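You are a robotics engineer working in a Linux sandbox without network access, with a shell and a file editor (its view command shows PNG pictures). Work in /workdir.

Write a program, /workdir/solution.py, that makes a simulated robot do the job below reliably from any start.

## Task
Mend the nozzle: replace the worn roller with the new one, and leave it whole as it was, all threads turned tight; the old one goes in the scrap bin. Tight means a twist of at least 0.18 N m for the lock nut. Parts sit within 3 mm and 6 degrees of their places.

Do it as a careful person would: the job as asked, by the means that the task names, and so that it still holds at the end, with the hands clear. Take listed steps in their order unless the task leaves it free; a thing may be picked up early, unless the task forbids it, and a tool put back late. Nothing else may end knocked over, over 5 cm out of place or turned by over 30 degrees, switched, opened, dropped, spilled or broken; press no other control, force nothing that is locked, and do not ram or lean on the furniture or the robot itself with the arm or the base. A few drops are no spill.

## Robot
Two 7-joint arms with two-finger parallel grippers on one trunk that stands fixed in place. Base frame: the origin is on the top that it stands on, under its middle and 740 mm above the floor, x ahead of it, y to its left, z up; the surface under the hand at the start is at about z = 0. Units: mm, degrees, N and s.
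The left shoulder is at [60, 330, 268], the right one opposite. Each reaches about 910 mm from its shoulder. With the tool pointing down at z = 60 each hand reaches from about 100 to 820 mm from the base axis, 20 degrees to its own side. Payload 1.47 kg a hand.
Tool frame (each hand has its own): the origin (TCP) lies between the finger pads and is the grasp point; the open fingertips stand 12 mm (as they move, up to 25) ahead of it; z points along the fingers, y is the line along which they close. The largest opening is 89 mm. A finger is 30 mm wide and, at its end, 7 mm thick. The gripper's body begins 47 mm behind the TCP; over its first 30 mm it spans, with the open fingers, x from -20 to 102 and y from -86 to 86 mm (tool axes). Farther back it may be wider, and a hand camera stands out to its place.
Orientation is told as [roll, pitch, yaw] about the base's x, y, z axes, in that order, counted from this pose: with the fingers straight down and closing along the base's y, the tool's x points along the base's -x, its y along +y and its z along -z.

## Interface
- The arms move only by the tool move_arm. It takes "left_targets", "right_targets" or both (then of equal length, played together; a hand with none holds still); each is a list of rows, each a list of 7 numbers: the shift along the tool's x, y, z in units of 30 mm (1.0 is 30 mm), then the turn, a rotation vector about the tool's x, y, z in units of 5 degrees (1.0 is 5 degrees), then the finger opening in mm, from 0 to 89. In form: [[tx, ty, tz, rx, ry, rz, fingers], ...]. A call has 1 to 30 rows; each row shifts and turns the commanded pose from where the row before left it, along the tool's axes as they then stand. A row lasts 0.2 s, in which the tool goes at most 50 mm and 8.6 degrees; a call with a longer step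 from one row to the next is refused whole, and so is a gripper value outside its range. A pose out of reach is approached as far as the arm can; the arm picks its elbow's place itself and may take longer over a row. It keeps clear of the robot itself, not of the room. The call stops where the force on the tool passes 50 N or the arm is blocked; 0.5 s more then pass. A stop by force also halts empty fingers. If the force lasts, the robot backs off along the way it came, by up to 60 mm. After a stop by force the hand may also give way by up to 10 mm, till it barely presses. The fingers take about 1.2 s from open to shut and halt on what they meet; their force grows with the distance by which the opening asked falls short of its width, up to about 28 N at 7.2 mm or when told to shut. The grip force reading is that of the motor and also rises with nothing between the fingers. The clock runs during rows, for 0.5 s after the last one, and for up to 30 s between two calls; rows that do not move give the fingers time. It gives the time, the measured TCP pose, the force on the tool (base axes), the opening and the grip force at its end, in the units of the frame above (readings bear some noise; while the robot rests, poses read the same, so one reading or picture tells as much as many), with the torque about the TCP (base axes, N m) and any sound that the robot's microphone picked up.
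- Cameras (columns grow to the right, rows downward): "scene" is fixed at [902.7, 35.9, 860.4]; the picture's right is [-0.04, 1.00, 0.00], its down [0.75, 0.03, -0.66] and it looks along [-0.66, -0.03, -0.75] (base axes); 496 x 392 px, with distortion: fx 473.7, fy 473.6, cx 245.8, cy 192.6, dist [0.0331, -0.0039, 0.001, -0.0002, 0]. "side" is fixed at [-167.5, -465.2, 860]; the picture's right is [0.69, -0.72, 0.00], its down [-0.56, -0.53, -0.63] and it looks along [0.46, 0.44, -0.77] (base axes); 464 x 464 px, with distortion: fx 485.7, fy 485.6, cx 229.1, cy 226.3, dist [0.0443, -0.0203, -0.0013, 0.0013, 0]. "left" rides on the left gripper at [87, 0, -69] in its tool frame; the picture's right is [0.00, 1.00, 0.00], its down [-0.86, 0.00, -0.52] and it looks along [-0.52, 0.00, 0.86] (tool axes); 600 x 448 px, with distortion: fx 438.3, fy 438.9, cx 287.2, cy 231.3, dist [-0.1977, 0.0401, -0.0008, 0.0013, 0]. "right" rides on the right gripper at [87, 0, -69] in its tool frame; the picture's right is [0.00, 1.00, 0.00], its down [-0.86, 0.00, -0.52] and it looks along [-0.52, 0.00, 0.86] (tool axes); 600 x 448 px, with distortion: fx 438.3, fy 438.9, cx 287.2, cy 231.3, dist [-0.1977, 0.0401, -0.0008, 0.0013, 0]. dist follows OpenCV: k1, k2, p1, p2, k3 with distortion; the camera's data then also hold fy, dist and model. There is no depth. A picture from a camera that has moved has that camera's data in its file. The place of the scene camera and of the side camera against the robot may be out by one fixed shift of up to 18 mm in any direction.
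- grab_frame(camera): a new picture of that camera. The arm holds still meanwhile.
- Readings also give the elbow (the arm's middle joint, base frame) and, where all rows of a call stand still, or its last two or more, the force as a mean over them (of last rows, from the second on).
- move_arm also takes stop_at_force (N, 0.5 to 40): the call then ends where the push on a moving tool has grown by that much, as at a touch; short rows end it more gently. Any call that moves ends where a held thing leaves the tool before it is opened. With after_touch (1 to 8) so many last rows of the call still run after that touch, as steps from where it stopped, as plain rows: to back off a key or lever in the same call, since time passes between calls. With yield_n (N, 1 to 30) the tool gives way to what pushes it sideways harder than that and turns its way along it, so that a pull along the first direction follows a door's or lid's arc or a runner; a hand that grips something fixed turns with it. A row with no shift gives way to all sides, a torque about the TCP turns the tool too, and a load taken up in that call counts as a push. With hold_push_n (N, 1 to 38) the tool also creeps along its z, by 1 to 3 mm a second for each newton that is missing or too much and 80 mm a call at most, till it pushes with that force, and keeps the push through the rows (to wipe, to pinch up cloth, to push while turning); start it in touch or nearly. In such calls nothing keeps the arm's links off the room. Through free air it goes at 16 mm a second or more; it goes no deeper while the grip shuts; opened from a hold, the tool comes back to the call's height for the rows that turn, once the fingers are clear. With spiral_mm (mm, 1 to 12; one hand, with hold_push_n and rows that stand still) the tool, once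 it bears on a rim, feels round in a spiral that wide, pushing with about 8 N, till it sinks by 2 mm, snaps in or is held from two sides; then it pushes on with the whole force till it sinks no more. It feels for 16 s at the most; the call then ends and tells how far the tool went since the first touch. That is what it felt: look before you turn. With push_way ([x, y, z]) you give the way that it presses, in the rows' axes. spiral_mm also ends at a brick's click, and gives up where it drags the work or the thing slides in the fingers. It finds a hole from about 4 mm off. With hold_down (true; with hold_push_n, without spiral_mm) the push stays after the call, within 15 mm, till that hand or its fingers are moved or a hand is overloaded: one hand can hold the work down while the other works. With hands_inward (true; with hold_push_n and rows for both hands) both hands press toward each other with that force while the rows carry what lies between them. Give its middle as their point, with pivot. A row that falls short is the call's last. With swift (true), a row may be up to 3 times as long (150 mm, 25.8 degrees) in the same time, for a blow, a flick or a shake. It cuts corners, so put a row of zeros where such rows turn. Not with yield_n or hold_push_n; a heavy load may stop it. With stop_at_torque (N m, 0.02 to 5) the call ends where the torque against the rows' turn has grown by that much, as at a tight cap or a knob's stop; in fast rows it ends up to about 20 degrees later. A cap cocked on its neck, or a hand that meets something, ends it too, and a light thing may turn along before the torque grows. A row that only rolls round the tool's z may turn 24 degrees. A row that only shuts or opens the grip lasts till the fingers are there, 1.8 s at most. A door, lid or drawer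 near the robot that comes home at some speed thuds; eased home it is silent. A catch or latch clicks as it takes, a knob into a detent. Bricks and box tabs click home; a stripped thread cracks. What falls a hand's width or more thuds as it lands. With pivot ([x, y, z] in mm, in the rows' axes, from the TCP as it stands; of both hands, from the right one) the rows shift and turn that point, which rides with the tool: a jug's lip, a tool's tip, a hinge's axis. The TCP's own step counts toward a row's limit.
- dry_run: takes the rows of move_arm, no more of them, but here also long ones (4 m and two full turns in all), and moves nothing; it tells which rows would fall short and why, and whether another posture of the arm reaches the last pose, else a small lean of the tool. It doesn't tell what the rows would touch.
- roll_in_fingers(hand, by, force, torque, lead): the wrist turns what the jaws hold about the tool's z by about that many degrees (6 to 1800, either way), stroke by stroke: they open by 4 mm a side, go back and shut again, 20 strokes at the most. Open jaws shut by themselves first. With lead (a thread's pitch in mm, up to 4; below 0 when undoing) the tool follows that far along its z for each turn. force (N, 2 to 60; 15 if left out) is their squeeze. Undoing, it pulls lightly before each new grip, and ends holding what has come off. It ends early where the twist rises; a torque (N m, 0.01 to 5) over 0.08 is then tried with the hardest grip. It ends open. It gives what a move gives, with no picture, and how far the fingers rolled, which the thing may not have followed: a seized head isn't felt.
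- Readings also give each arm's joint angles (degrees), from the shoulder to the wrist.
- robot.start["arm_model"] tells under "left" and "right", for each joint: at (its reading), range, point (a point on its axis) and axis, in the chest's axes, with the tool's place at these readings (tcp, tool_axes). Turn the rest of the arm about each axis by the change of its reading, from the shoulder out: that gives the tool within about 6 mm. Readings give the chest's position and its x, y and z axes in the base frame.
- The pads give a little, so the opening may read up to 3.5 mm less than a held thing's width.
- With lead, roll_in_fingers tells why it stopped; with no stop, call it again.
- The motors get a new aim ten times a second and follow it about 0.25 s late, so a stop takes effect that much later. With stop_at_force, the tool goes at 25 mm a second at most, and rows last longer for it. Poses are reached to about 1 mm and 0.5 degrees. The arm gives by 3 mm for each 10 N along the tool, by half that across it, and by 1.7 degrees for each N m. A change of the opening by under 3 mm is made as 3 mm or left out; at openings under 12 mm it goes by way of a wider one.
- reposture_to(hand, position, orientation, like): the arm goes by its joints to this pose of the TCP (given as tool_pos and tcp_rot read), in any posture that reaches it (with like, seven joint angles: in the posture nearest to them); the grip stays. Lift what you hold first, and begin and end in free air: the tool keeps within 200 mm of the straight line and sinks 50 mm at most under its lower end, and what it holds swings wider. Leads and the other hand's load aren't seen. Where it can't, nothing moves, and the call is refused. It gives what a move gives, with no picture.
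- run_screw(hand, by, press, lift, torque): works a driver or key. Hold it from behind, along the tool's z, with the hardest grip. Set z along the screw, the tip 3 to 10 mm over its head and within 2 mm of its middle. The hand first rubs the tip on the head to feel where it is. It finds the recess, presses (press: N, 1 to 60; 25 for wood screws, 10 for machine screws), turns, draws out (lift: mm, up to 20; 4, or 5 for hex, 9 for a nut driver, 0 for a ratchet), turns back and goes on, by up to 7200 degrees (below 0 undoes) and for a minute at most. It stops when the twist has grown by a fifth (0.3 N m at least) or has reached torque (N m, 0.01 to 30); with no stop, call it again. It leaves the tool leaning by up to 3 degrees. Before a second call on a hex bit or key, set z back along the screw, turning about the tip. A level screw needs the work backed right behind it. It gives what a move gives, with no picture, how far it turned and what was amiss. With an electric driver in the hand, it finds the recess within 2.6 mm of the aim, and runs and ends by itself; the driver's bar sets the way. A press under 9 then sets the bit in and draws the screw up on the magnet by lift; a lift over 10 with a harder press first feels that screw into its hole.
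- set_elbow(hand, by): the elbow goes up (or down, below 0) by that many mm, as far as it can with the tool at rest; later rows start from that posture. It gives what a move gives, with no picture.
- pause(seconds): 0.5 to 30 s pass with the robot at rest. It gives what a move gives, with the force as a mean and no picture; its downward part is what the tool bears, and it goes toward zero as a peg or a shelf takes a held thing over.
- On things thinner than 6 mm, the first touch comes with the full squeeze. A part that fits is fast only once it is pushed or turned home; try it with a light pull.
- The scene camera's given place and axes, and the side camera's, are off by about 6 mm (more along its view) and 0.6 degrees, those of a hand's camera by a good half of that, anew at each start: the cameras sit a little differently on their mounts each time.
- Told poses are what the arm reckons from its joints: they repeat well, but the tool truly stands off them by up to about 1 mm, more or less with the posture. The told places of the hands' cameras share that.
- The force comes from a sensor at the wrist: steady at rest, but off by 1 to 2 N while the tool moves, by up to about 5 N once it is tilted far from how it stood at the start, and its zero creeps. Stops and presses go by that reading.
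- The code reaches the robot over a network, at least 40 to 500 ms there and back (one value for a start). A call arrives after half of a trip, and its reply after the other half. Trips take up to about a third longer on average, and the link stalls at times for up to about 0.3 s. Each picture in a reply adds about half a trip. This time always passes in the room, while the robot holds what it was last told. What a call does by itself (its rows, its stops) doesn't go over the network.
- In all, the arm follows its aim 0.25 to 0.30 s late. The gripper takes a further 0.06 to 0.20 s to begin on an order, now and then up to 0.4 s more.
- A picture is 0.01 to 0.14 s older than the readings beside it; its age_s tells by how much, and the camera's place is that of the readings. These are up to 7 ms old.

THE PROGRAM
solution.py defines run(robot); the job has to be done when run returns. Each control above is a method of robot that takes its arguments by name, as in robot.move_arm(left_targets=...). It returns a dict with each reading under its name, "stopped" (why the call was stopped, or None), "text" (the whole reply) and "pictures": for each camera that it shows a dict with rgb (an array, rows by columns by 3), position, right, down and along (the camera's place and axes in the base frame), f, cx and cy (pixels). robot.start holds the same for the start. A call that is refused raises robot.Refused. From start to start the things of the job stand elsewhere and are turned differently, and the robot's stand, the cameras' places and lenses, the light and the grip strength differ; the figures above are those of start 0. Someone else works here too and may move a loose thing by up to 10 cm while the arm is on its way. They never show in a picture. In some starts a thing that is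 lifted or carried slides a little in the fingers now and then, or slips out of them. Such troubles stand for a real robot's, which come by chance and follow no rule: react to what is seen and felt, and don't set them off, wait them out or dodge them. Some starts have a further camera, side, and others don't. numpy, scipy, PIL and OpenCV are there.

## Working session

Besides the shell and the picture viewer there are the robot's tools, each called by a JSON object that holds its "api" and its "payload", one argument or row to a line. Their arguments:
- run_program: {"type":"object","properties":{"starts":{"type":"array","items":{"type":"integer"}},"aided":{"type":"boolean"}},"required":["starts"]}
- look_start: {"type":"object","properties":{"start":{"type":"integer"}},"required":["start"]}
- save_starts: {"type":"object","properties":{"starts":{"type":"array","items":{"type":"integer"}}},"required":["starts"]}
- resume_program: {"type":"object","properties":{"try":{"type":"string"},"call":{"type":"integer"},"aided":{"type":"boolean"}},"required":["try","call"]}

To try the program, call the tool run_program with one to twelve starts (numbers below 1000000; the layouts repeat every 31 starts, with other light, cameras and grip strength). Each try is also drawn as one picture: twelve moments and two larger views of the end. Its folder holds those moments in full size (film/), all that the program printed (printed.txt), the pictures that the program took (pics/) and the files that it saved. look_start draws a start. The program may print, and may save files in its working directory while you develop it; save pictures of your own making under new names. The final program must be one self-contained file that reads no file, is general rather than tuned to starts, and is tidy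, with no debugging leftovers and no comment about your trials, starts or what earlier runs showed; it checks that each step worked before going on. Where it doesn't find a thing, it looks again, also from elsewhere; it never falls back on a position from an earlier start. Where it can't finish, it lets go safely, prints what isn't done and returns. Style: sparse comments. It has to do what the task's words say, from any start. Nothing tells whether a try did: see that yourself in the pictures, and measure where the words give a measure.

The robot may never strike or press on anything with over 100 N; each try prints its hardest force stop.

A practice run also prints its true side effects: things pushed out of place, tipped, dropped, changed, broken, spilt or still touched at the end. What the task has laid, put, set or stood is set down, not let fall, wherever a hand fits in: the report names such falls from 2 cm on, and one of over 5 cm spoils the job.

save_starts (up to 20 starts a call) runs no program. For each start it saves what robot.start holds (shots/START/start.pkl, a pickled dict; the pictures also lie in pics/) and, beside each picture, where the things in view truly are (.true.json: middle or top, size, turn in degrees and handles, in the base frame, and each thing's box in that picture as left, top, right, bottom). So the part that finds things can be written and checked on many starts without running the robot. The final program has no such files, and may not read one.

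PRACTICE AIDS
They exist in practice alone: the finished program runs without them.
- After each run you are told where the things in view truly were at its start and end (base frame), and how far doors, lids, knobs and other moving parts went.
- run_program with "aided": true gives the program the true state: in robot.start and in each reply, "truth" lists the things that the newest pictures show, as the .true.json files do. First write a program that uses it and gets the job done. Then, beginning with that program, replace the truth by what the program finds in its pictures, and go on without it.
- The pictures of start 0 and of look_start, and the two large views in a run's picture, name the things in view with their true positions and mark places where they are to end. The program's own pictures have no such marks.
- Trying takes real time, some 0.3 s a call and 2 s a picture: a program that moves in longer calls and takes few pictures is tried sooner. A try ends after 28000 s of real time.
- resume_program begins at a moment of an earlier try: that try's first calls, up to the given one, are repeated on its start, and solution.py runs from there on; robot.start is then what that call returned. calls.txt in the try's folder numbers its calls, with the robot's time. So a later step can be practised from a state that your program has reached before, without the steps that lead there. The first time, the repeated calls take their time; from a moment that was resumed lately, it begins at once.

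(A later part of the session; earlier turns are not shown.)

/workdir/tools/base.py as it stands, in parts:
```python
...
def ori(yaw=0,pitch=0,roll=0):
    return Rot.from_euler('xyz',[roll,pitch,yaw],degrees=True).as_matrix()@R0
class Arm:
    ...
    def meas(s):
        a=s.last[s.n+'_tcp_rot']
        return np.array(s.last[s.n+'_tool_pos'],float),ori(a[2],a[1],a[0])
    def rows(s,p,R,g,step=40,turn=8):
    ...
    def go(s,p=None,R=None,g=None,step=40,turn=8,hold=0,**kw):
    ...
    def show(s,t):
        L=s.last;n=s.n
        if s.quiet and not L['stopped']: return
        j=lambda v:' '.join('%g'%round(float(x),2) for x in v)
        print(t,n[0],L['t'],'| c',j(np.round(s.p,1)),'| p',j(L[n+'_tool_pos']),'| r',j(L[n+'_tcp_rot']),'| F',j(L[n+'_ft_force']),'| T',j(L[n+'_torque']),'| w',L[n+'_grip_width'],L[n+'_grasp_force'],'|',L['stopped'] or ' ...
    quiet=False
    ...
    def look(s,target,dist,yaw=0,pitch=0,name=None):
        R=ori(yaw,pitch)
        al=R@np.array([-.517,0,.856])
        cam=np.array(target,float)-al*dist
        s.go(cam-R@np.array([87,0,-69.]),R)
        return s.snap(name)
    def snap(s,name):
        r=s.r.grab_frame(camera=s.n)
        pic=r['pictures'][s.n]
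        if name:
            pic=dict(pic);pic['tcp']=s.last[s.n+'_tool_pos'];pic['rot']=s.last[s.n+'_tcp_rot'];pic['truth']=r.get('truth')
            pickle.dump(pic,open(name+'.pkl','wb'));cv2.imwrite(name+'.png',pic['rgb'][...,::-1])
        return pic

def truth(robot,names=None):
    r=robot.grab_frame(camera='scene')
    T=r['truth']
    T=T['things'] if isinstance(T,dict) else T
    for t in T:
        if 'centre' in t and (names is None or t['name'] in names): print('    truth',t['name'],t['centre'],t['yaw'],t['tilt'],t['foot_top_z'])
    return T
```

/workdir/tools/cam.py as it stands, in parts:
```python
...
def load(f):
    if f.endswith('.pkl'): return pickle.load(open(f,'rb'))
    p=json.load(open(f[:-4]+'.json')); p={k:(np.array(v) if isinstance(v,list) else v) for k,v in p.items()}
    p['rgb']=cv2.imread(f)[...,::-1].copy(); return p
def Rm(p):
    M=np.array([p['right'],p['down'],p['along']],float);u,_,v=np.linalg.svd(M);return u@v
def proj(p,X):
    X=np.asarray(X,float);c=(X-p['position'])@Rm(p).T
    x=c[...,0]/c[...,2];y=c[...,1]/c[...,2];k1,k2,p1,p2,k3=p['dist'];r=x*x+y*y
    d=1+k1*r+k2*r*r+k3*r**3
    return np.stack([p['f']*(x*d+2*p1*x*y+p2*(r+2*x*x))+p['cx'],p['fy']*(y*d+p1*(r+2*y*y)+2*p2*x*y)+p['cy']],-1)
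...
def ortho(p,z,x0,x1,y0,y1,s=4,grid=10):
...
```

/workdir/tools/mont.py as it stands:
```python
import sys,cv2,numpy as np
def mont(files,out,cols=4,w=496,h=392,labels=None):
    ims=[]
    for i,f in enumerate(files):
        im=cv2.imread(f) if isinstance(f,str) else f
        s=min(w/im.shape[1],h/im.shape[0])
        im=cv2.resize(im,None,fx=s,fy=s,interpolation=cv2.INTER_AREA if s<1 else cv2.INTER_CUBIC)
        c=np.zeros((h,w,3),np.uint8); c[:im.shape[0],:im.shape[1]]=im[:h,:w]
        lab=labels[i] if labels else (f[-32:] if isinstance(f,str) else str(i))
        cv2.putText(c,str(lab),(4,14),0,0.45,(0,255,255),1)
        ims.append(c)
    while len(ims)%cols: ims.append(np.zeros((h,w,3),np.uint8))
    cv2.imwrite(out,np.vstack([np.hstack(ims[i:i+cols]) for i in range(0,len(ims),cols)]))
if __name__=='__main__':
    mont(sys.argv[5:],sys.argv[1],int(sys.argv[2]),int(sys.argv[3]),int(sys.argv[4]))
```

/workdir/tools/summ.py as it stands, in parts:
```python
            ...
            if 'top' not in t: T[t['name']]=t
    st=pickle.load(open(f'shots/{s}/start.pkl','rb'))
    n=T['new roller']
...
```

{"api": "resume_program", "payload": {
  "try": "runs/010_start0",
  "call": 70,
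  "aided": true
}}

```text
start 0: the program ran to its end; ended at 290 s after 58 calls; force stops 0; side effects: none; picture: runs/011_start0/film.png
truly, at the start (base frame, mm): new roller middle [277.0, -348.0, 23.0], turned 124.0 degrees; sole plate middle [306.0, 20.0, 45.0], turned -90.0 degrees; lock nut middle [352.0, 96.0, 46.0], turned -90.0 degrees; lock nut middle [352.0, -56.0, 46.0], turned -90.0 degrees; worn roller middle [284.0, 20.0, 36.0], turned -90.0 degrees; scrap bin top [265.0, 345.0, 8.0], turned -90.0 degrees; turbo nozzle middle [339.0, 20.0, 31.0], turned -90.0 degrees; scrap bin middle [265.0, 345.0, 35.0], turned -90.0 degrees; leaflet middle [581.0, 81.0, 133.0], turned -100.0 degrees
truly, at the end (base frame, mm): new roller middle [277.0, -348.0, 23.0], turned 124.0 degrees; sole plate middle [153.0, 18.0, 11.0], turned -90.0 degrees; lock nut middle [401.0, 205.0, 9.0], turned 91.0 degrees; lock nut middle [401.0, 264.0, 9.0], turned 90.0 degrees; worn roller middle [265.0, 346.0, 28.0], turned -90.0 degrees; scrap bin top [265.0, 345.0, 8.0], turned -90.0 degrees; turbo nozzle middle [338.0, 20.0, 31.0], turned -90.0 degrees; leaflet middle [581.0, 81.0, 133.0], turned -100.0 degrees; scrap bin middle [265.0, 345.0, 35.0], turned -90.0 degrees
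4 | r -0.2 0.2 90.1 | F -0.3 -0.1 0 | T 0 -0.04 0 | w 19.0 0.1 | 
    truth sole plate [153.0, 18.0, 11.0] -90.0 0 [0.0, 21.0]
go l 252.3 | c 284 20 120 | p 283.4 19.6 120.7 | r -0.2 -0.3 89.9 | F -0.1 -0.1 -0.3 | T 0.01 0 0 | w 46.2 0.0 | 
  !! ["left joints allow a turn about the tool's z of: [140.0, -210.0]", "stopped in row 2 (left hand): the force on the tool changed by as much as was asked; the commanded pose now lies on the row's line, as far along as the tool got"]
go l 255.5 | c 284.3 19.6 67.6 | p 284.3 19.6 67.6 | r -0.1 -0.2 90 | F -0.3 0.4 1.3 | T 0.02 0.03 -0.01 | w 46.2 0.1 | stopped in row 2 (left hand): the force on the tool changed by as much as was asked; the commanded pose now lies on the row's line, as far along as the tool got
go l 257.6 | c 284.3 19.6 67.6 | p 284.1 19.3 68.4 | r -0.1 -0.2 90 | F -0.8 0.9 2.9 | T -0.03 -0.01 -0.01 | w 34.3 27.9 | 
go l 259.5 | c 284.3 19.6 75.6 | p 283.3 20 75.2 | r -0.2 -0.2 90 | F -0.1 0 -1.7 | T 0 -0.01 0 | w 34.3 27.9 | 
go l 262.5 | c 284.3 19.6 125.6 | p 283.5 19.5 125.5 | r -0.2 -0.2 90 | F -0.3 0.1 -1.6 | T -0.02 -0.05 0 | w 34.3 27.6 | 
    truth worn roller [284.0, 20.0, 93.0] -90.0 0 [73.0, 113.0]
    truth turbo nozzle [338.0, 20.0, 31.0] -90.0 0 [8.0, 53.0]
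go l 264.0 | c 284.3 19.6 175.6 | p 283.4 19.6 175.7 | r -0.2 -0.2 90 | F -0.2 0.2 -1.3 | T -0.04 -0.04 -0.01 | w 34.3 27.8 | 
go l 266.6 | c 265 345 175.6 | p 263.5 345.3 175.8 | r -0.2 -0.2 90.1 | F 0 0 -1.8 | T -0.02 0.01 -0.01 | w 34.3 27.7 | 
go l 271.5 | c 265 345 70 | p 264.3 345.8 70 | r -0.2 -0.2 90 | F -0.3 0.3 -1.7 | T -0.05 -0.04 0 | w 34.3 28.3 | 
  !! ["left joints allow a turn about the tool's z of: [130.0, -280.0]", "stopped in row 1 (left hand): the force on the tool changed by as much as was asked; the commanded pose now lies on the row's line, as far along as the tool got"]
go l 272.9 | c 264.6 345.6 60.6 | p 264.6 345.6 60.6 | r -0.2 -0.2 90 | F -0.4 -0.2 0.5 | T -0.06 0 -0.03 | w 34.3 28.3 | stopped in row 1 (left hand): the force on the tool changed by as much as was asked; the commanded pose now lies on the row's line, as far along as the tool got
go l 274.8 | c 264.6 345.6 60.6 | p 264.6 345.6 60.5 | r -0.2 -0.2 90 | F -0.2 0.3 -0.3 | T -0.05 -0.02 0 | w 45.6 0.1 | 
go l 276.1 | c 264.6 345.6 160.6 | p 264.2 345.4 160.5 | r -0.3 -0.2 90 | F -0.1 0.3 0 | T -0.06 -0.02 -0.01 | w 45.6 0.1 | 
    truth worn roller [265.0, 346.0, 28.0] -90.0 0 [8.0, 48.0]
    truth scrap bin [265.0, 345.0, 35.0] -90.0 0 [0.0, 70.0]
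```

```bash
cd /workdir; D=runs/011_start0; grep -v '!!' $D/printed.txt | cut -c1-125 | head -16; python3 tools/mont.py view/m1.png 3 660 493 $D/{tab0,tab1,tab3,plate0,in0,in1,in2,r0,r1}.png;  python3 tools/mont.py view/m2.png 2 900 672 $D/{e0,e1,e2,e3}.png
```

```text
go l 215.7 | c 352.4 20.8 73.5 | p 352.3 21 73.1 | r 0.2 0 90.3 | F 0.3 0.2 -0.1 | T -0.03 0.06 0 | w 26.5 0.0 | 
go l 217.4 | c 352.4 20.8 73.5 | p 352.3 20.9 73.1 | r 0.2 0 90.3 | F 0.2 0.1 0 | T -0.04 0.01 -0.01 | w 13.9 28.1 | 
go l 218.9 | c 352.4 20.8 73.5 | p 352.3 20.9 73.1 | r 0.2 0 90.3 | F 0 0 -0.1 | T -0.01 0.01 0 | w 18.4 0.1 | 
go l 220.0 | c 352.4 20.8 64.5 | p 352.2 21.4 64.3 | r 0.2 0 90.3 | F 0.1 0.1 -0.5 | T -0.02 0.02 0 | w 18.4 0.0 | 
go l 222.1 | c 352.4 20.8 64.5 | p 352.4 21.3 64.5 | r 0.2 0 90.2 | F 0 0.2 -0.3 | T -0.06 -0.02 -0.01 | w 13.9 27.8 | 
go l 223.7 | c 352.4 20.8 70.5 | p 352 21.6 70.3 | r 0.1 0 90.3 | F -0.2 0.1 -1.2 | T -0.02 -0.07 0 | w 13.9 27.1 | 
go l 226.0 | c 352.4 20.8 94.5 | p 352.3 21.2 94.9 | r 0.1 0 90.3 | F -0.2 0.1 -1.1 | T -0.01 -0.08 0 | w 13.9 28.2 | 
    truth sole plate [305.0, 19.0, 75.0] -90.0 0 [64.0, 85.0]
    truth turbo nozzle [338.0, 20.0, 31.0] -90.0 0 [8.0, 53.0]
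go l 227.3 | c 352.4 20.8 114.5 | p 352.4 21.9 114.4 | r 0.1 0.1 90.3 | F -0.2 0.1 -1.1 | T -0.01 -0.07 0 | w 13.9 27.7 | 
go l 228.9 | c 200 20 114.5 | p 199.7 21.2 113.4 | r 0.1 0 90.2 | F 0.2 0.2 -1 | T -0.02 -0.02 -0.01 | w 13.9 27.6 | 
go l 229.9 | c 200 20 55 | p 200.6 20.7 54.3 | r 0.1 0.1 90.3 | F -0.1 0.1 -1.4 | T -0.03 -0.1 0.02 | w 13.9 28.2 | 
go l 231.8 | c 200.3 20.2 37.5 | p 200.3 20.2 37.5 | r 0.3 0.3 90.1 | F -0.5 0.4 0.6 | T -0.18 0.1 -0.05 | w 13.9 27.9 | stop
    truth sole plate [153.0, 18.0, 11.0] -90.0 0 [0.0, 21.0]
go l 234.2 | c 200.3 20.2 37.5 | p 200.3 20.3 37.5 | r 0.3 0.3 90.1 | F -0.1 0.4 0.1 | T -0.05 -0.02 0 | w 19.0 0.1 | 
go l 235.5 | c 200.3 20.2 97.5 | p 200 20.3 97.4 | r -0.2 0.2 90.1 | F -0.3 -0.1 0 | T 0 -0.04 0 | w 19.0 0.1 | 
```

View /workdir/view/m1.png

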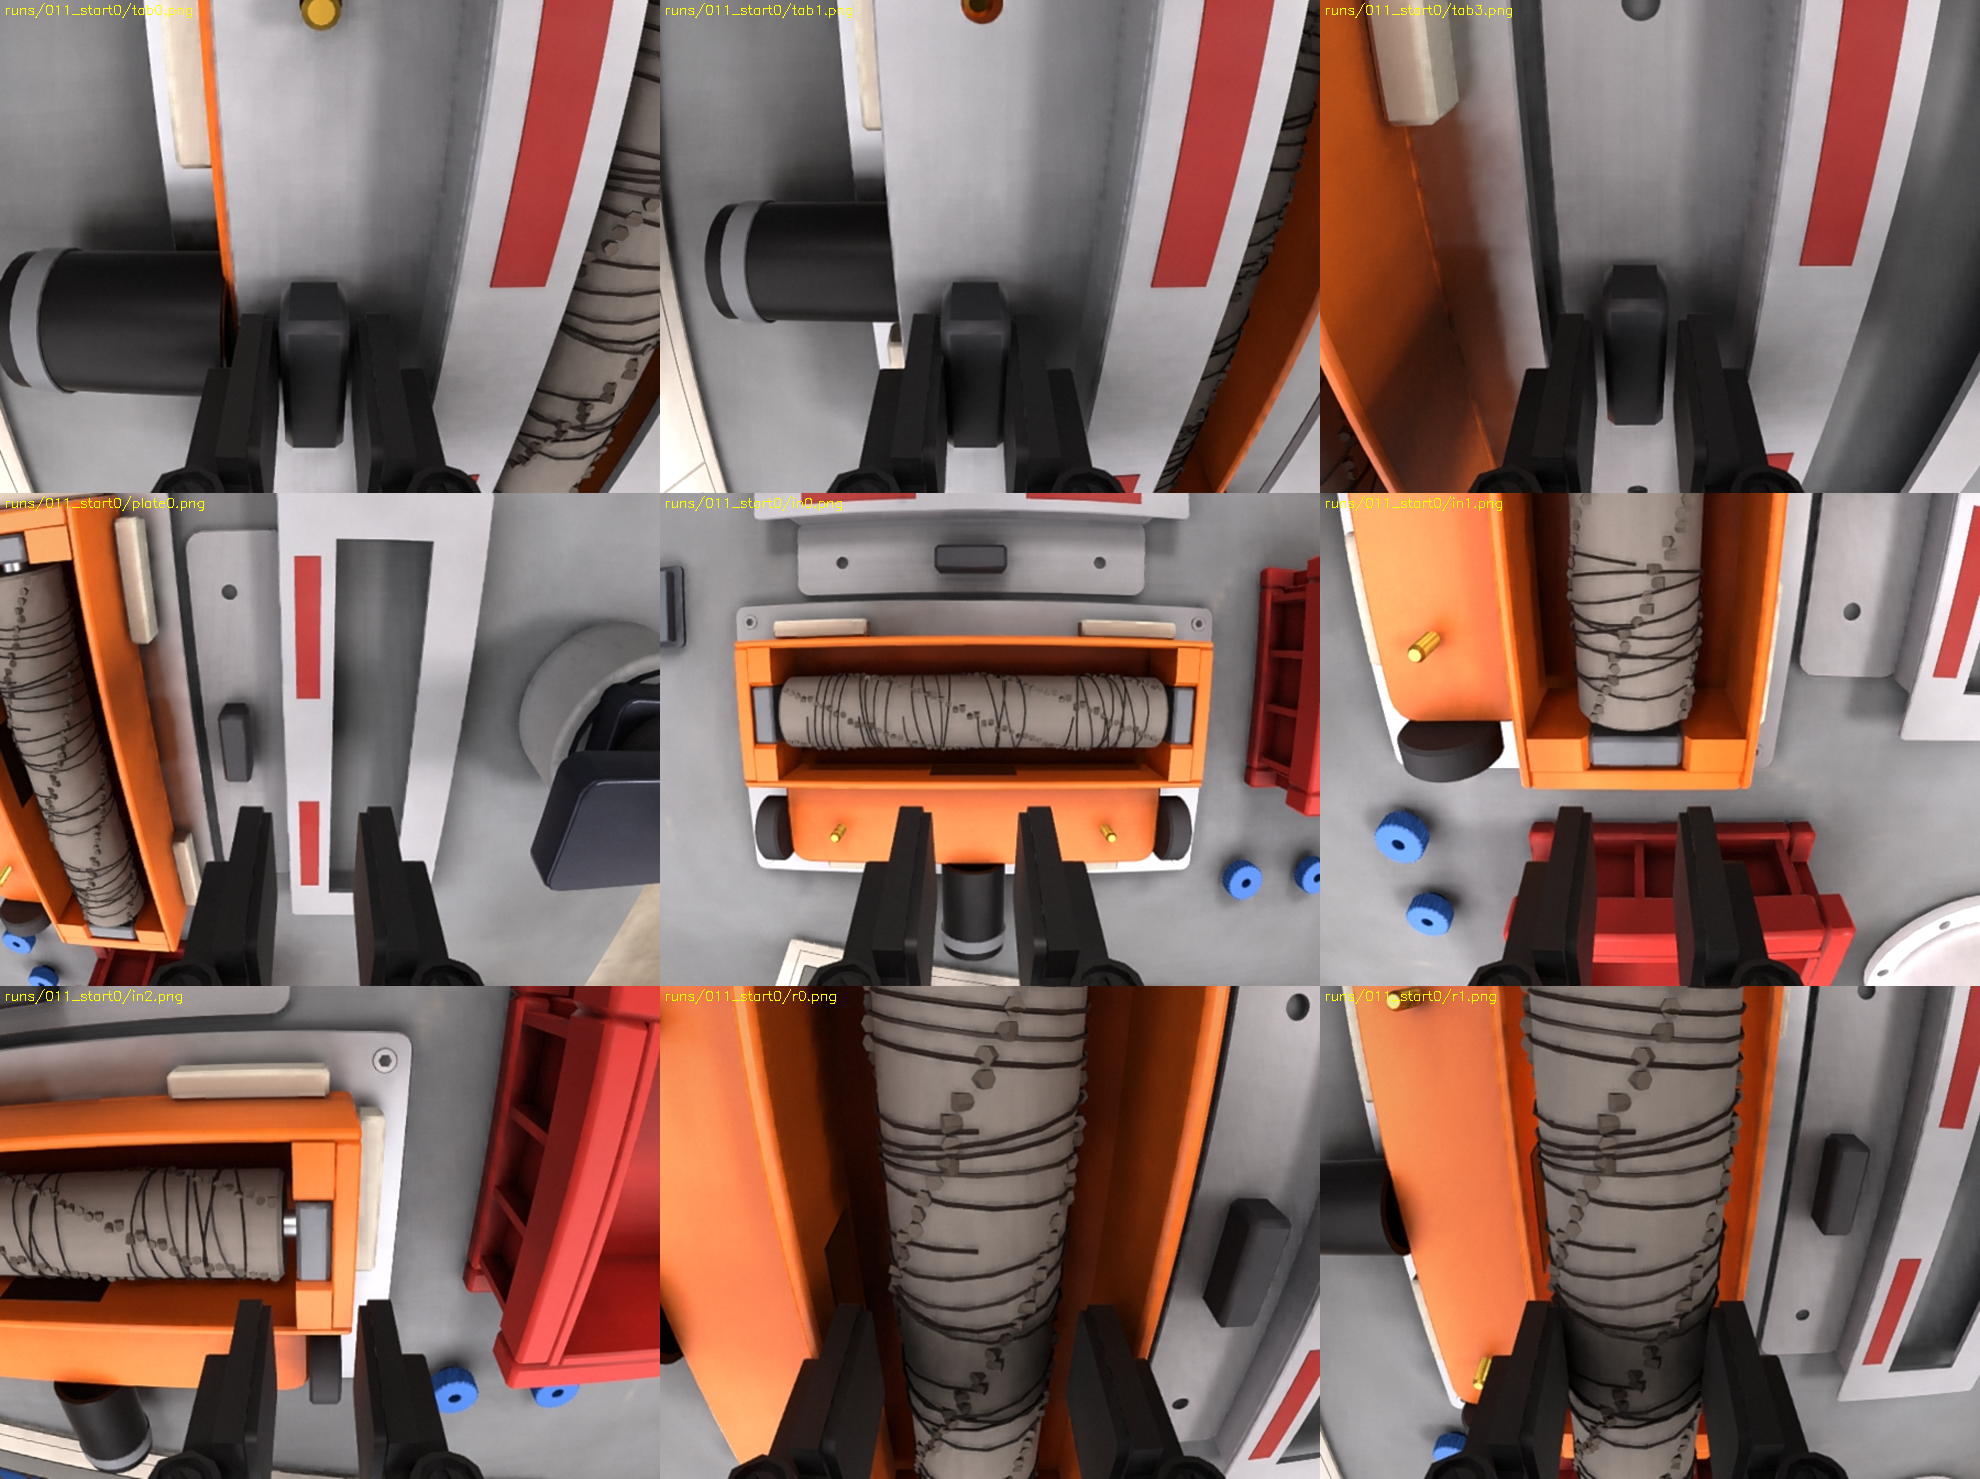

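View /workdir/view/m2.png

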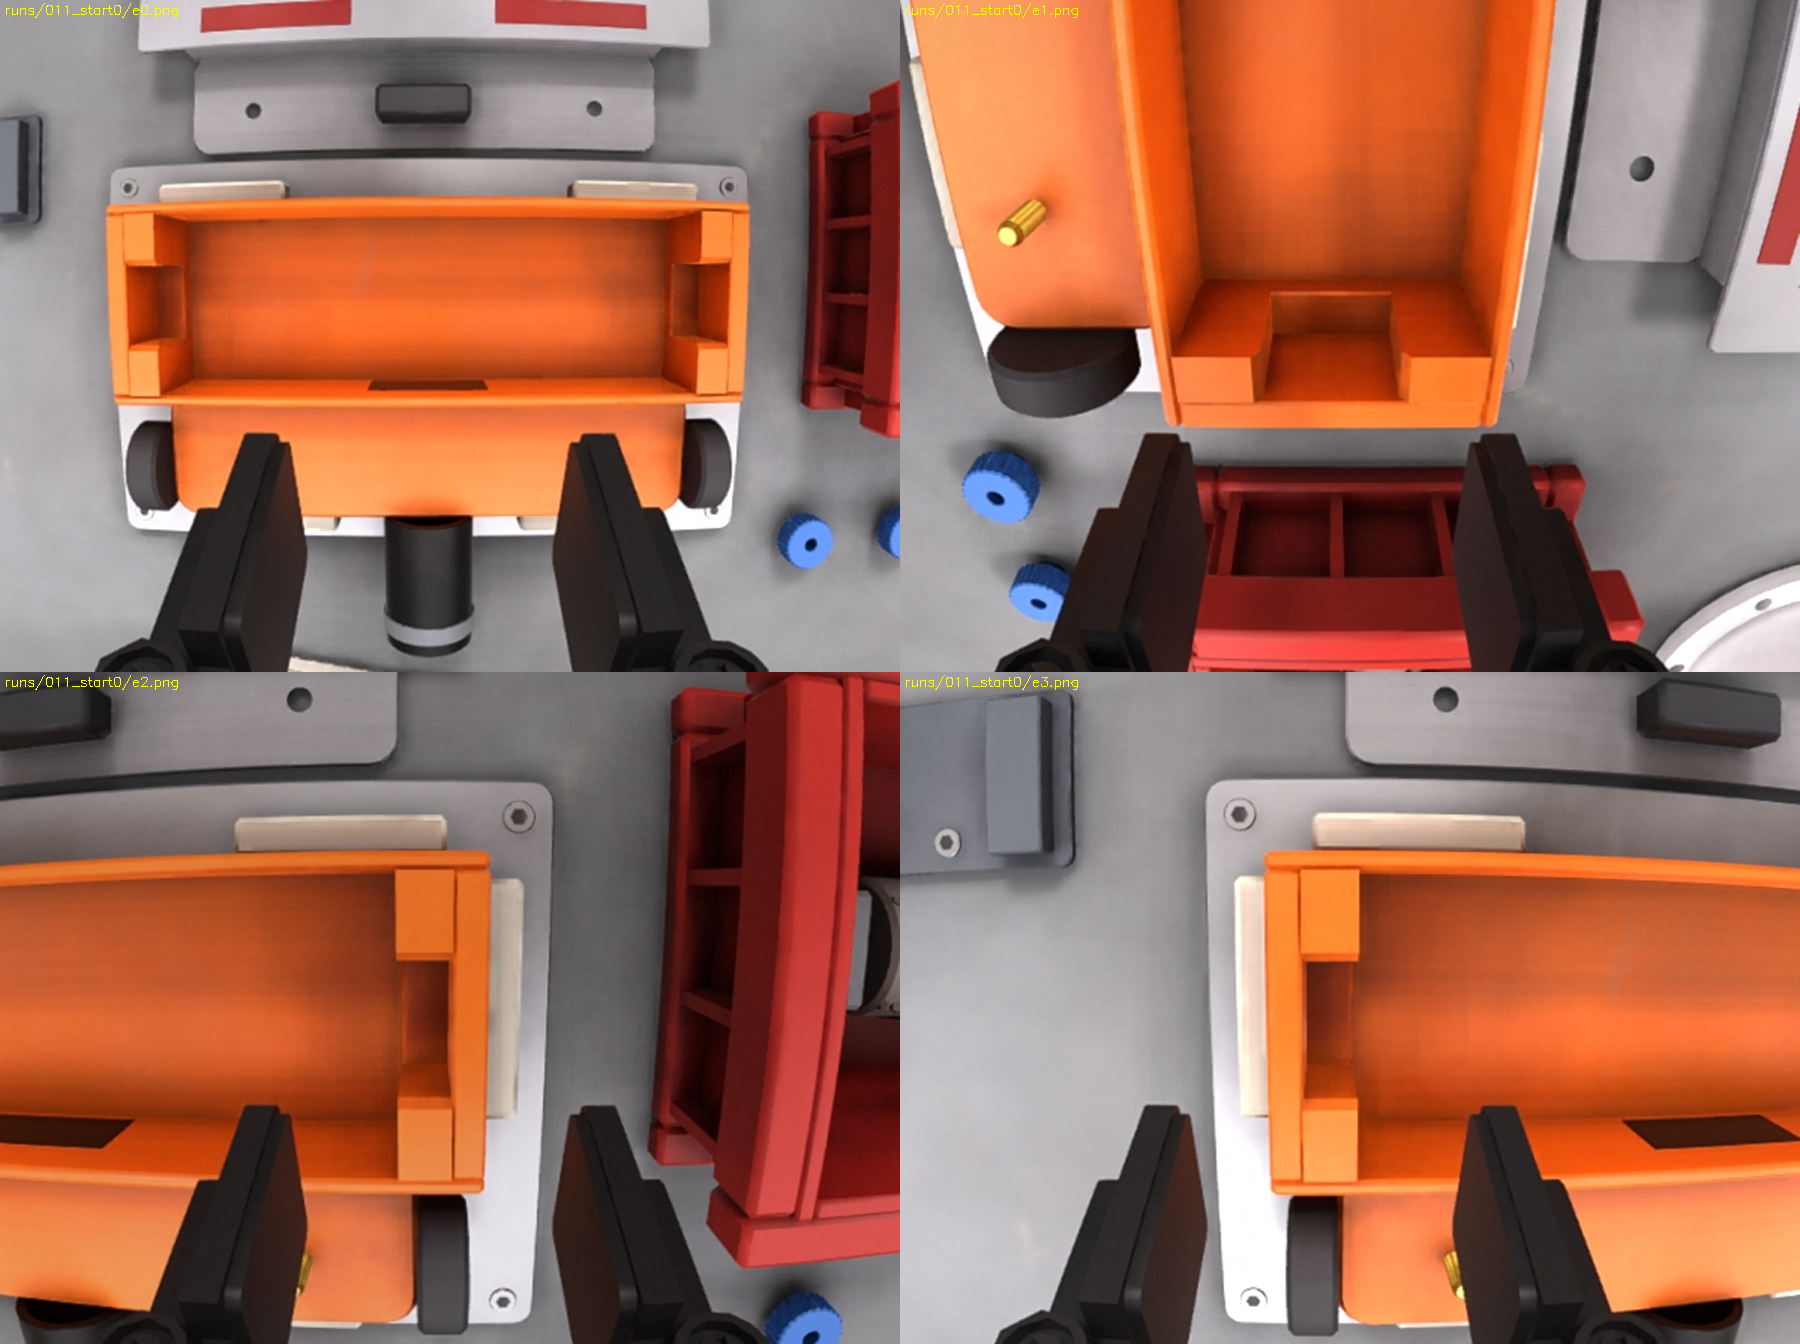

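```bash
cd /workdir; cat > /tmp/a.py <<'E'
import sys,pickle;sys.path.insert(0,'tools')
from cam import *
from base import ori
from scipy.spatial.transform import Rotation as Rot
from scipy.optimize import least_squares
from scipy.ndimage import map_coordinates
for s in (0,1,2,9):
    st=pickle.load(open(f'shots/{s}/start.pkl','rb'))
    for h in ('left','right'):
        p=st['pictures'][h];a=st[h+'_tcp_rot'];R=ori(a[2],a[1],a[0])
        print(s,h,p['f'],p['fy'],p['cx'],p['cy'],p['dist'],np.round(R.T@(p['position']-st[h+'_tool_pos']),1),np.round(R.T@p['along'],3))
def fixcam(p,c):
    q=dict(p);M=Rm(p)
    q['position']=p['position']+c[:3]@M
    M=Rot.from_rotvec(np.radians(c[3:6])).as_matrix()@M
    q['right'],q['down'],q['along']=M
    if len(c)>6: q['f']=p['f']*(1+c[6]);q['fy']=p['fy']*(1+c[6])
    return q
def seg(a,b,n):
    t=(np.arange(n)+.5)/n*.9+.05;a=np.array(a,float);b=np.array(b,float)
    return a+t[:,None]*(b-a),np.tile((b-a)/np.linalg.norm(b-a),(n,1))
def rect(x0,x1,y0,y1,z,nx,ny):
    c=[(x0,y0,z),(x1,y0,z),(x1,y1,z),(x0,y1,z)]
    S=[seg(c[i],c[(i+1)%4],[nx,ny][i%2]) for i in range(4)]
    return np.vstack([s[0] for s in S]),np.vstack([s[1] for s in S])
def circ(x,y,z,r,n):
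    a=np.arange(n)*2*np.pi/n
    return np.c_[x+r*np.cos(a),y+r*np.sin(a),np.full(n,z)],np.c_[-np.sin(a),np.cos(a),0*a]
def model(g):
    sx0,sx1,sy0,sy1,wx0,wx1,wy,rh,rn,zn=g
    parts=[(rect(sx0,sx1,sy0,sy1,0,4,12),[0,1,0],1),(rect(sx0,sx1,-sy1,-sy0,0,4,12),[0,1,0],1),(rect(wx0,wx1,-wy,wy,0,6,20),[0,1,0],1)]
    for y in (76,-76): parts+=[(circ(0,y,zn,rh,12),[-1,0,1],1),(circ(0,y,zn,rn,24),[-1,0,1],-1)]
    return np.vstack([p[0][0] for p in parts]),np.vstack([p[0][1] for p in parts]),np.vstack([np.tile(np.array(p[1])*p[2],(len(p[0][0]),1)) for p in parts])
def edges(p,P,T,W,reach):
    uv=proj(p,P);t=proj(p,P+T*.2)-uv;t/=np.linalg.norm(t,axis=1)[:,None]
    n=np.c_[-t[:,1],t[:,0]]
    s=np.arange(-reach-1,reach+1.01,.5)
    q=uv[:,None]+n[:,None]*s[None,:,None]
    im=cv2.GaussianBlur(p['rgb'].astype(np.float32),(0,0),.8)
    v=sum(map_coordinates(im[...,k],[q[...,1],q[...,0]],order=1,mode='nearest')*W[:,k:k+1] for k in range(3))
    g=v[:,2:]-v[:,:-2];i=np.clip(g.argmax(1),1,g.shape[1]-2);r=np.arange(len(P))
    a,b,c=g[r,i-1],g[r,i],g[r,i+1];d=s[i+1]+.5*np.clip(.5*(a-c)/np.minimum(a-2*b+c,-1e-6),-1,1)
    ok=(b>8)&(uv[:,0]>4)&(uv[:,0]<595)&(uv[:,1]>4)&(uv[:,1]<300)
    return uv+n*d[:,None],n,ok
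pics=[load(f'runs/004_start0/noz{i}.pkl') for i in range(7)]+[load('runs/005_start0/c25.pkl')]
def place(P,o): return P@Rot.from_euler('z',o[2],degrees=True).as_matrix().T+[o[0],o[1],55]
for usef in (0,1):
  x=np.r_[0,0,7,0,0,0,352,20,0, -42.3,-31.2,30.4,96,-88.5,-48.6,103,3.3,12.4,-.5,0]
  for reach in (12,8,4,2,2):
    P,T,W=model(x[9:19]);E=[edges(fixcam(p,np.r_[x[:6],x[19]]),place(P,x[6:9]),T,W,reach) for p in pics]
    def res(x):
        P=place(model(x[9:19])[0],x[6:9])
        return np.concatenate([((proj(fixcam(p,np.r_[x[:6],x[19]]),P)-e)*n).sum(1)[ok] for p,(e,n,ok) in zip(pics,E)]+[[x[19]*(1 if usef else 1e5)]])
    x=least_squares(res,x,loss='soft_l1',f_scale=.5).x
  r=res(x);print(np.round(x,2),x[19],len(r),np.median(abs(r)),np.percentile(abs(r),90))
  if not usef: np.save('/tmp/cal0.npy',x[:6])
E
python3 /tmp/a.py
```

```text
0 left 438.3 438.9 287.2 231.3 [-0.1977  0.0401 -0.0008  0.0013  0.    ] [ 86.7  -0.5 -68.9] [-0.517  0.003  0.856]
0 right 438.3 438.9 287.2 231.3 [-0.1977  0.0401 -0.0008  0.0013  0.    ] [ 86.3   0.  -69.3] [-0.517  0.002  0.856]
1 left 438.3 438.9 287.2 231.3 [-0.1977  0.0401 -0.0008  0.0013  0.    ] [ 86.9  -0.4 -68.9] [-0.516 -0.     0.857]
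1 right 438.3 438.9 287.2 231.3 [-0.1977  0.0401 -0.0008  0.0013  0.    ] [ 86.7  -0.2 -69.4] [-0.517  0.     0.856]
2 left 438.3 438.9 287.2 231.3 [-0.1977  0.0401 -0.0008  0.0013  0.    ] [ 86.5   0.3 -68.8] [-0.518 -0.     0.856]
2 right 438.3 438.9 287.2 231.3 [-0.1977  0.0401 -0.0008  0.0013  0.    ] [ 87.1   0.1 -69.3] [-0.518 -0.     0.856]
9 left 438.3 438.9 287.2 231.3 [-0.1977  0.0401 -0.0008  0.0013  0.    ] [ 86.9   0.1 -69. ] [-0.517 -0.001  0.856]
9 right 438.3 438.9 287.2 231.3 [-0.1977  0.0401 -0.0008  0.0013  0.    ] [ 86.9  -0.3 -69.3] [-0.516 -0.     0.856]
[ 2.0000e-01 -2.9000e-01  9.7000e+00  2.8000e-01 -1.0000e-01  9.0000e-02
  3.5199e+02  2.0070e+01 -6.0000e-02 -4.2060e+01 -3.0980e+01  2.9960e+01
  9.4980e+01 -8.7810e+01 -4.8180e+01  1.0181e+02  3.1300e+00  1.2600e+01
 -1.2200e+00 -0.0000e+00] -8.817484553303668e-08 939 0.2657784321483856 0.6602934614960709
[ 2.3000e-01 -3.1000e-01  1.0420e+01  2.9000e-01 -9.0000e-02  1.0000e-01
  3.5200e+02  2.0060e+01 -6.0000e-02 -4.2050e+01 -3.0970e+01  2.9990e+01
  9.5030e+01 -8.7830e+01 -4.8160e+01  1.0186e+02  3.1400e+00  1.2600e+01
 -1.2000e+00 -0.0000e+00] -0.0039554946177552605 939 0.26803366914777255 0.6449028482000538
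```

```bash
cd /workdir; cat >> tools/cam.py <<'E'
from scipy.spatial.transform import Rotation as Rot
def fixcam(p,c):
    q=dict(p);M=Rm(p)
    q['position']=p['position']+c[:3]@M
    M=Rot.from_rotvec(np.radians(c[3:6])).as_matrix()@M
    q['right'],q['down'],q['along']=M
    return q
E
cp /tmp/cal0.npy tools/cal0.npy
cat > /tmp/a.py <<'E'
import sys,glob;sys.path.insert(0,'tools')
from cam import *
from base import ori
c=np.load('tools/cal0.npy')
for f in sorted(glob.glob('runs/011*/*.pkl'))[:8]:
    p=load(f);a=p['rot'];R=ori(a[2],a[1],a[0]);print(f[-9:],np.round(R.T@(p['position']-p['tcp']),2),np.round(R.T@p['along'],4),p['age_s'])
D='runs/011_start0/'
L=lambda n:fixcam(load(D+n+'.pkl'),c)
A=[ortho(L('e2'),52,235,335,110,155,8),ortho(L('e1'),52,235,335,110,155,8),ortho(L('in2'),52,235,335,110,155,8),ortho(L('in1'),52,235,335,110,155,8),ortho(L('e3'),52,235,335,-115,-70,8)]
B=[ortho(L('e1'),50,335,375,75,120,8),ortho(L('in1'),50,335,375,75,120,8),ortho(L('in0'),50,335,375,75,120,8),ortho(L('stud0') if 0 else fixcam(load('runs/010_start0/stud0.pkl'),c),50,335,375,75,120,8),ortho(fixcam(load('runs/010_start0/stud1.pkl'),c),50,335,375,75,120,8)]
cv2.imwrite('view/m1.png',np.vstack([np.hstack(A),np.hstack(B)]))
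E
python3 /tmp/a.py
```

```text
t0/b0.pkl [ 86.96  -0.14 -69.2 ] [-0.5185 -0.      0.855 ] 0.025
t0/e0.pkl [ 86.42  -0.45 -69.16] [-0.5168  0.0023  0.8561] 0.036
t0/e1.pkl [ 86.76  -0.22 -69.2 ] [-0.5189 -0.001   0.8548] 0.046
t0/e2.pkl [ 86.31  -0.2  -68.41] [-0.5164  0.0039  0.8564] 0.02
t0/e3.pkl [ 87.1   -0.22 -68.34] [-0.5172 -0.0009  0.8559] 0.02
t0/e4.pkl [ 86.56   0.17 -68.7 ] [-0.5142  0.0021  0.8577] 0.03
0/in0.pkl [ 86.     0.29 -70.11] [-5.156e-01  2.000e-04  8.569e-01] 0.028
0/in1.pkl [ 87.12  -0.19 -69.05] [-5.198e-01  8.000e-04  8.543e-01] 0.021
```

View /workdir/view/m1.png

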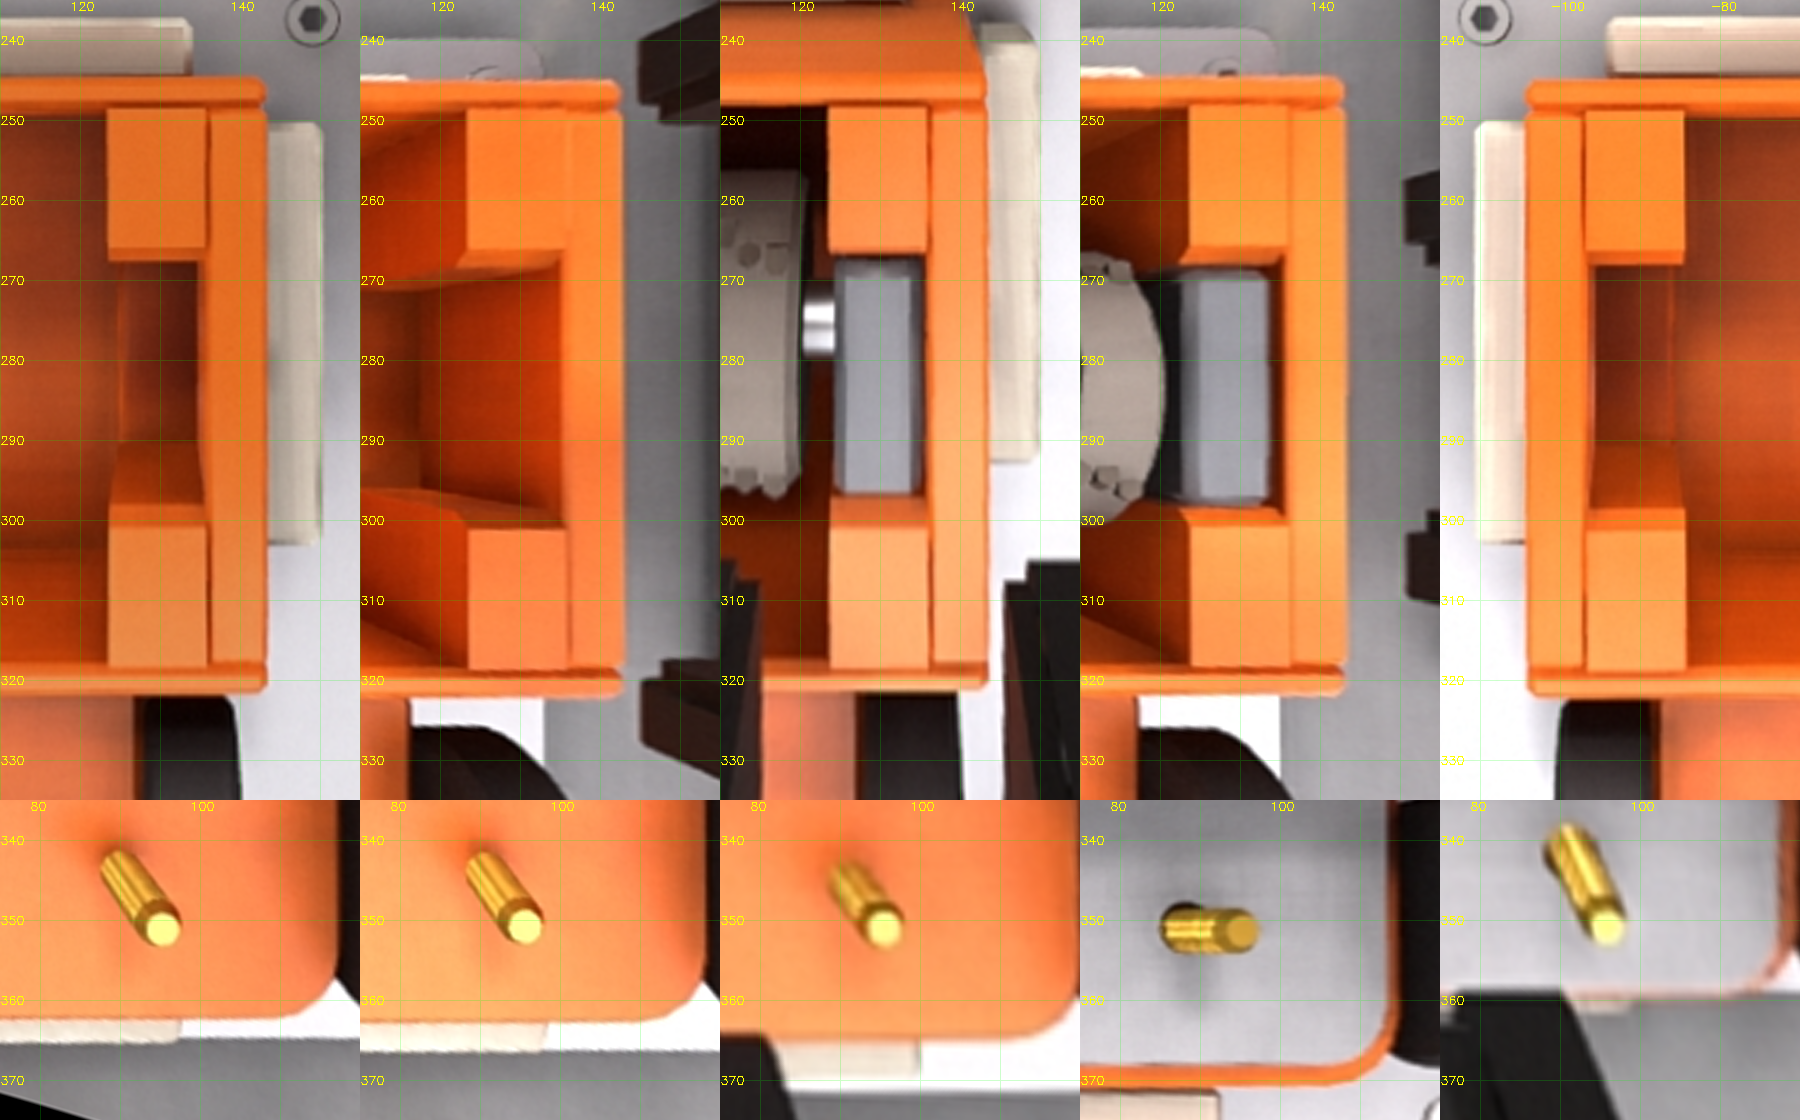

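```bash
cd /workdir; tail -1 runs/011*/calls.txt; sed -i "s/s.p,s.R=mp,mR;print('  !!'.*/s.p,s.R=mp,mR/; s/L\['stopped'\] or '')/(L['stopped'] or '')[:70][15:])/" tools/base.py; cat tools/base.py > solution.py; cat >> solution.py <<'E'
def run(robot):
    L=Arm(robot,'left');Rr=Arm(robot,'right');Arm.quiet=True
    L.go(L.p+[0,0,60]);L.go([265,345,180],ori(0));L.go(R=ori(90),g=50);L.go([265,345,70]);Arm.quiet=False
    L.go([265,345,40],stop_at_force=5);L.go(g=0,hold=2);L.go(g=50,hold=2);Arm.quiet=True;L.go([265,345,220])
    Rr.go([277,-348,120],ori(-56),g=60);Arm.quiet=False
    Rr.go([277,-348,38],stop_at_force=5);Rr.go(g=0,hold=2);Rr.snap('n0');Rr.go(Rr.p+[0,0,70]);Rr.snap('n1');truth(robot,['new roller'])
    Rr.go([283.2,19.3,110],ori(-90));Rr.snap('n2');truth(robot,['new roller','turbo nozzle'])
    Rr.go([283.2,19.3,45],step=5,stop_at_force=6);truth(robot,['new roller']);Rr.snap('n3')
    Rr.go(g=Rr.last['right_grip_width']+4,hold=3);truth(robot,['new roller']);Rr.go(Rr.p+[0,0,80]);truth(robot,['new roller','turbo nozzle'])
    Arm.quiet=True
    Rr.look([300,20,45],260,yaw=0,pitch=20,name='s0')
    Rr.look([284,-90,45],170,yaw=-90,pitch=0,name='s1')
    Rr.go([330,-330,250],ori(-90))
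    L.go([199.5,18.5,120],ori(90),g=21);L.go([199.5,18.5,60]);Arm.quiet=False
    L.go([199.5,18.5,28.5],stop_at_force=5);L.go(g=0,hold=2);L.snap('p0');L.go(L.p+[0,0,70],step=10);truth(robot,['sole plate'])
    L.go([351.2,19.3+(L.p[1]-18.5),100]);truth(robot,['sole plate']);L.snap('p1')
    L.go(L.p-[0,0,45],step=4,stop_at_force=5);truth(robot,['sole plate']);L.snap('p2')
E
```

```text
128 289.8 s grab_frame
```

{"api": "resume_program", "payload": {
  "try": "runs/011_start0",
  "call": 128,
  "aided": true
}}

```text
start 0: the program ran to its end; ended at 350 s after 43 calls; force stops 1, the hardest at 50 N; side effects: tn sole is still touched; picture: runs/012_start0/film.png
truly, at the start (base frame, mm): new roller middle [277.0, -348.0, 23.0], turned 124.0 degrees; sole plate middle [306.0, 20.0, 45.0], turned -90.0 degrees; lock nut middle [352.0, 96.0, 46.0], turned -90.0 degrees; lock nut middle [352.0, -56.0, 46.0], turned -90.0 degrees; worn roller middle [284.0, 20.0, 36.0], turned -90.0 degrees; scrap bin top [265.0, 345.0, 8.0], turned -90.0 degrees; turbo nozzle middle [339.0, 20.0, 31.0], turned -90.0 degrees; scrap bin middle [265.0, 345.0, 35.0], turned -90.0 degrees; leaflet middle [581.0, 81.0, 133.0], turned -100.0 degrees
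truly, at the end (base frame, mm): new roller middle [296.0, 19.0, 52.0], turned 96.0 degrees; sole plate middle [215.0, 19.0, 77.0], turned -90.0 degrees; lock nut middle [401.0, 205.0, 9.0], turned 91.0 degrees; lock nut middle [401.0, 264.0, 9.0], turned 90.0 degrees; worn roller middle [263.0, 346.0, 28.0], turned -90.0 degrees; scrap bin top [265.0, 345.0, 8.0], turned -90.0 degrees; turbo nozzle middle [340.0, 20.0, 31.0], turned -90.0 degrees; leaflet middle [581.0, 81.0, 133.0], turned -100.0 degrees; scrap bin middle [265.0, 345.0, 35.0], turned -90.0 degrees
5 345 40 | p 262.9 344.6 40.6 | r 0.2 -0.2 90 | F 0.4 0.4 0.3 | T -0.03 0 0.01 | w 39.4 27.9 | 
go l 304.9 | c 265 345 40 | p 262.7 345.6 40.8 | r 0.2 -0.2 90 | F 0.1 0.2 0.1 | T -0.04 0.03 0.01 | w 50.0 0.0 | 
go r 312.8 | c 277 -348 38 | p 276.5 -348.4 38.6 | r -0.1 0.1 -55.9 | F 0.2 0 0.2 | T 0.01 0.05 0.02 | w 59.8 0.1 | 
go r 314.7 | c 277 -348 38 | p 276.6 -348.3 38.8 | r 0 0 -55.9 | F 0.4 0.4 0.2 | T -0.04 0.04 0.03 | w 40.1 28.5 | 
go r 316.0 | c 277 -348 108 | p 276.5 -347.9 107.4 | r -0.1 0 -55.8 | F 0.4 -0.1 -1 | T 0.03 0.06 0 | w 40.1 27.9 | 
    truth new roller [277.0, -348.0, 92.0] 124.0 2 [69.0, 115.0]
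go r 319.9 | c 283.2 19.3 110 | p 282.9 17.9 110.2 | r -0.1 -0.1 -90 | F 0.4 0.1 -1.3 | T 0 0.07 0.01 | w 40.1 28.2 | 
    truth new roller [283.0, 18.0, 94.0] 90.0 2 [71.0, 117.0]
    truth turbo nozzle [338.0, 20.0, 31.0] -90.0 0 [8.0, 53.0]
go r 322.8 | c 283.1 17.7 75.9 | p 283.1 17.7 75.9 | r -0.1 -0.6 -89.9 | F -0.1 -0.2 -1.1 | T 0.04 -0.01 0.01 | w 39.4 27.7 | 9 (right hand): the force on the tool changed by as muc
    truth new roller [283.0, 19.0, 61.0] 90.0 5 [31.0, 91.0]
go r 326.1 | c 283.1 17.7 75.9 | p 282 19 76.3 | r -0.1 -0.1 -89.9 | F 0 0.2 0.3 | T -0.02 0 0.01 | w 43.2 0.1 | 
    truth new roller [284.0, 20.0, 51.0] 90.0 8 [16.0, 87.0]
go r 327.5 | c 283.1 17.7 155.9 | p 282.2 17.2 156.4 | r 0 0 -89.9 | F -0.3 0 -0.3 | T 0.01 -0.04 0.01 | w 43.2 0.0 | 
    truth new roller [283.0, 19.0, 51.0] 90.0 8 [16.0, 87.0]
    truth turbo nozzle [338.0, 20.0, 31.0] -90.0 0 [8.0, 53.0]
go l 342.1 | c 196.8 19.8 38.7 | p 196.8 19.8 38.7 | r 0.3 -0.3 89.9 | F -0.1 0.2 0.7 | T -0.02 -0.03 0 | w 20.7 0.0 | 1 (left hand): the force on the tool changed by as much
go l 343.8 | c 196.8 19.8 38.7 | p 197.1 18.7 39 | r 0.3 -0.2 89.9 | F -0.8 1.3 2.2 | T 0.1 -0.09 0.03 | w 13.9 27.8 | 
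go l 346.1 | c 196.8 19.8 108.7 | p 196.1 19.7 108.3 | r 0.2 -0.2 89.9 | F -0.3 0.1 -0.9 | T -0.02 -0.09 -0.01 | w 13.9 28.3 | 
    truth sole plate [149.0, 19.0, 80.0] -90.0 0 [69.0, 91.0]
go l 347.6 | c 263.1 19.8 105.1 | p 263.1 19.8 105.1 | r 0.9 -0.4 90.2 | F -0.9 -0.1 0 | T 0.02 -0.08 -0.01 | w 13.9 27.5 | 4 (left hand): the force on the tool passed its limit a
    truth sole plate [216.0, 19.0, 77.0] -90.0 1 [66.0, 89.0]
go l 349.1 | c 262.3 19.3 104.4 | p 262.3 19.3 104.4 | r 0.9 -0.4 89.7 | F -0.7 0.2 0 | T -0.03 -0.03 -0.01 | w 13.9 27.9 | 3 (left hand): the force on the tool changed by as much
    truth sole plate [215.0, 19.0, 77.0] -90.0 1 [65.0, 88.0]
```

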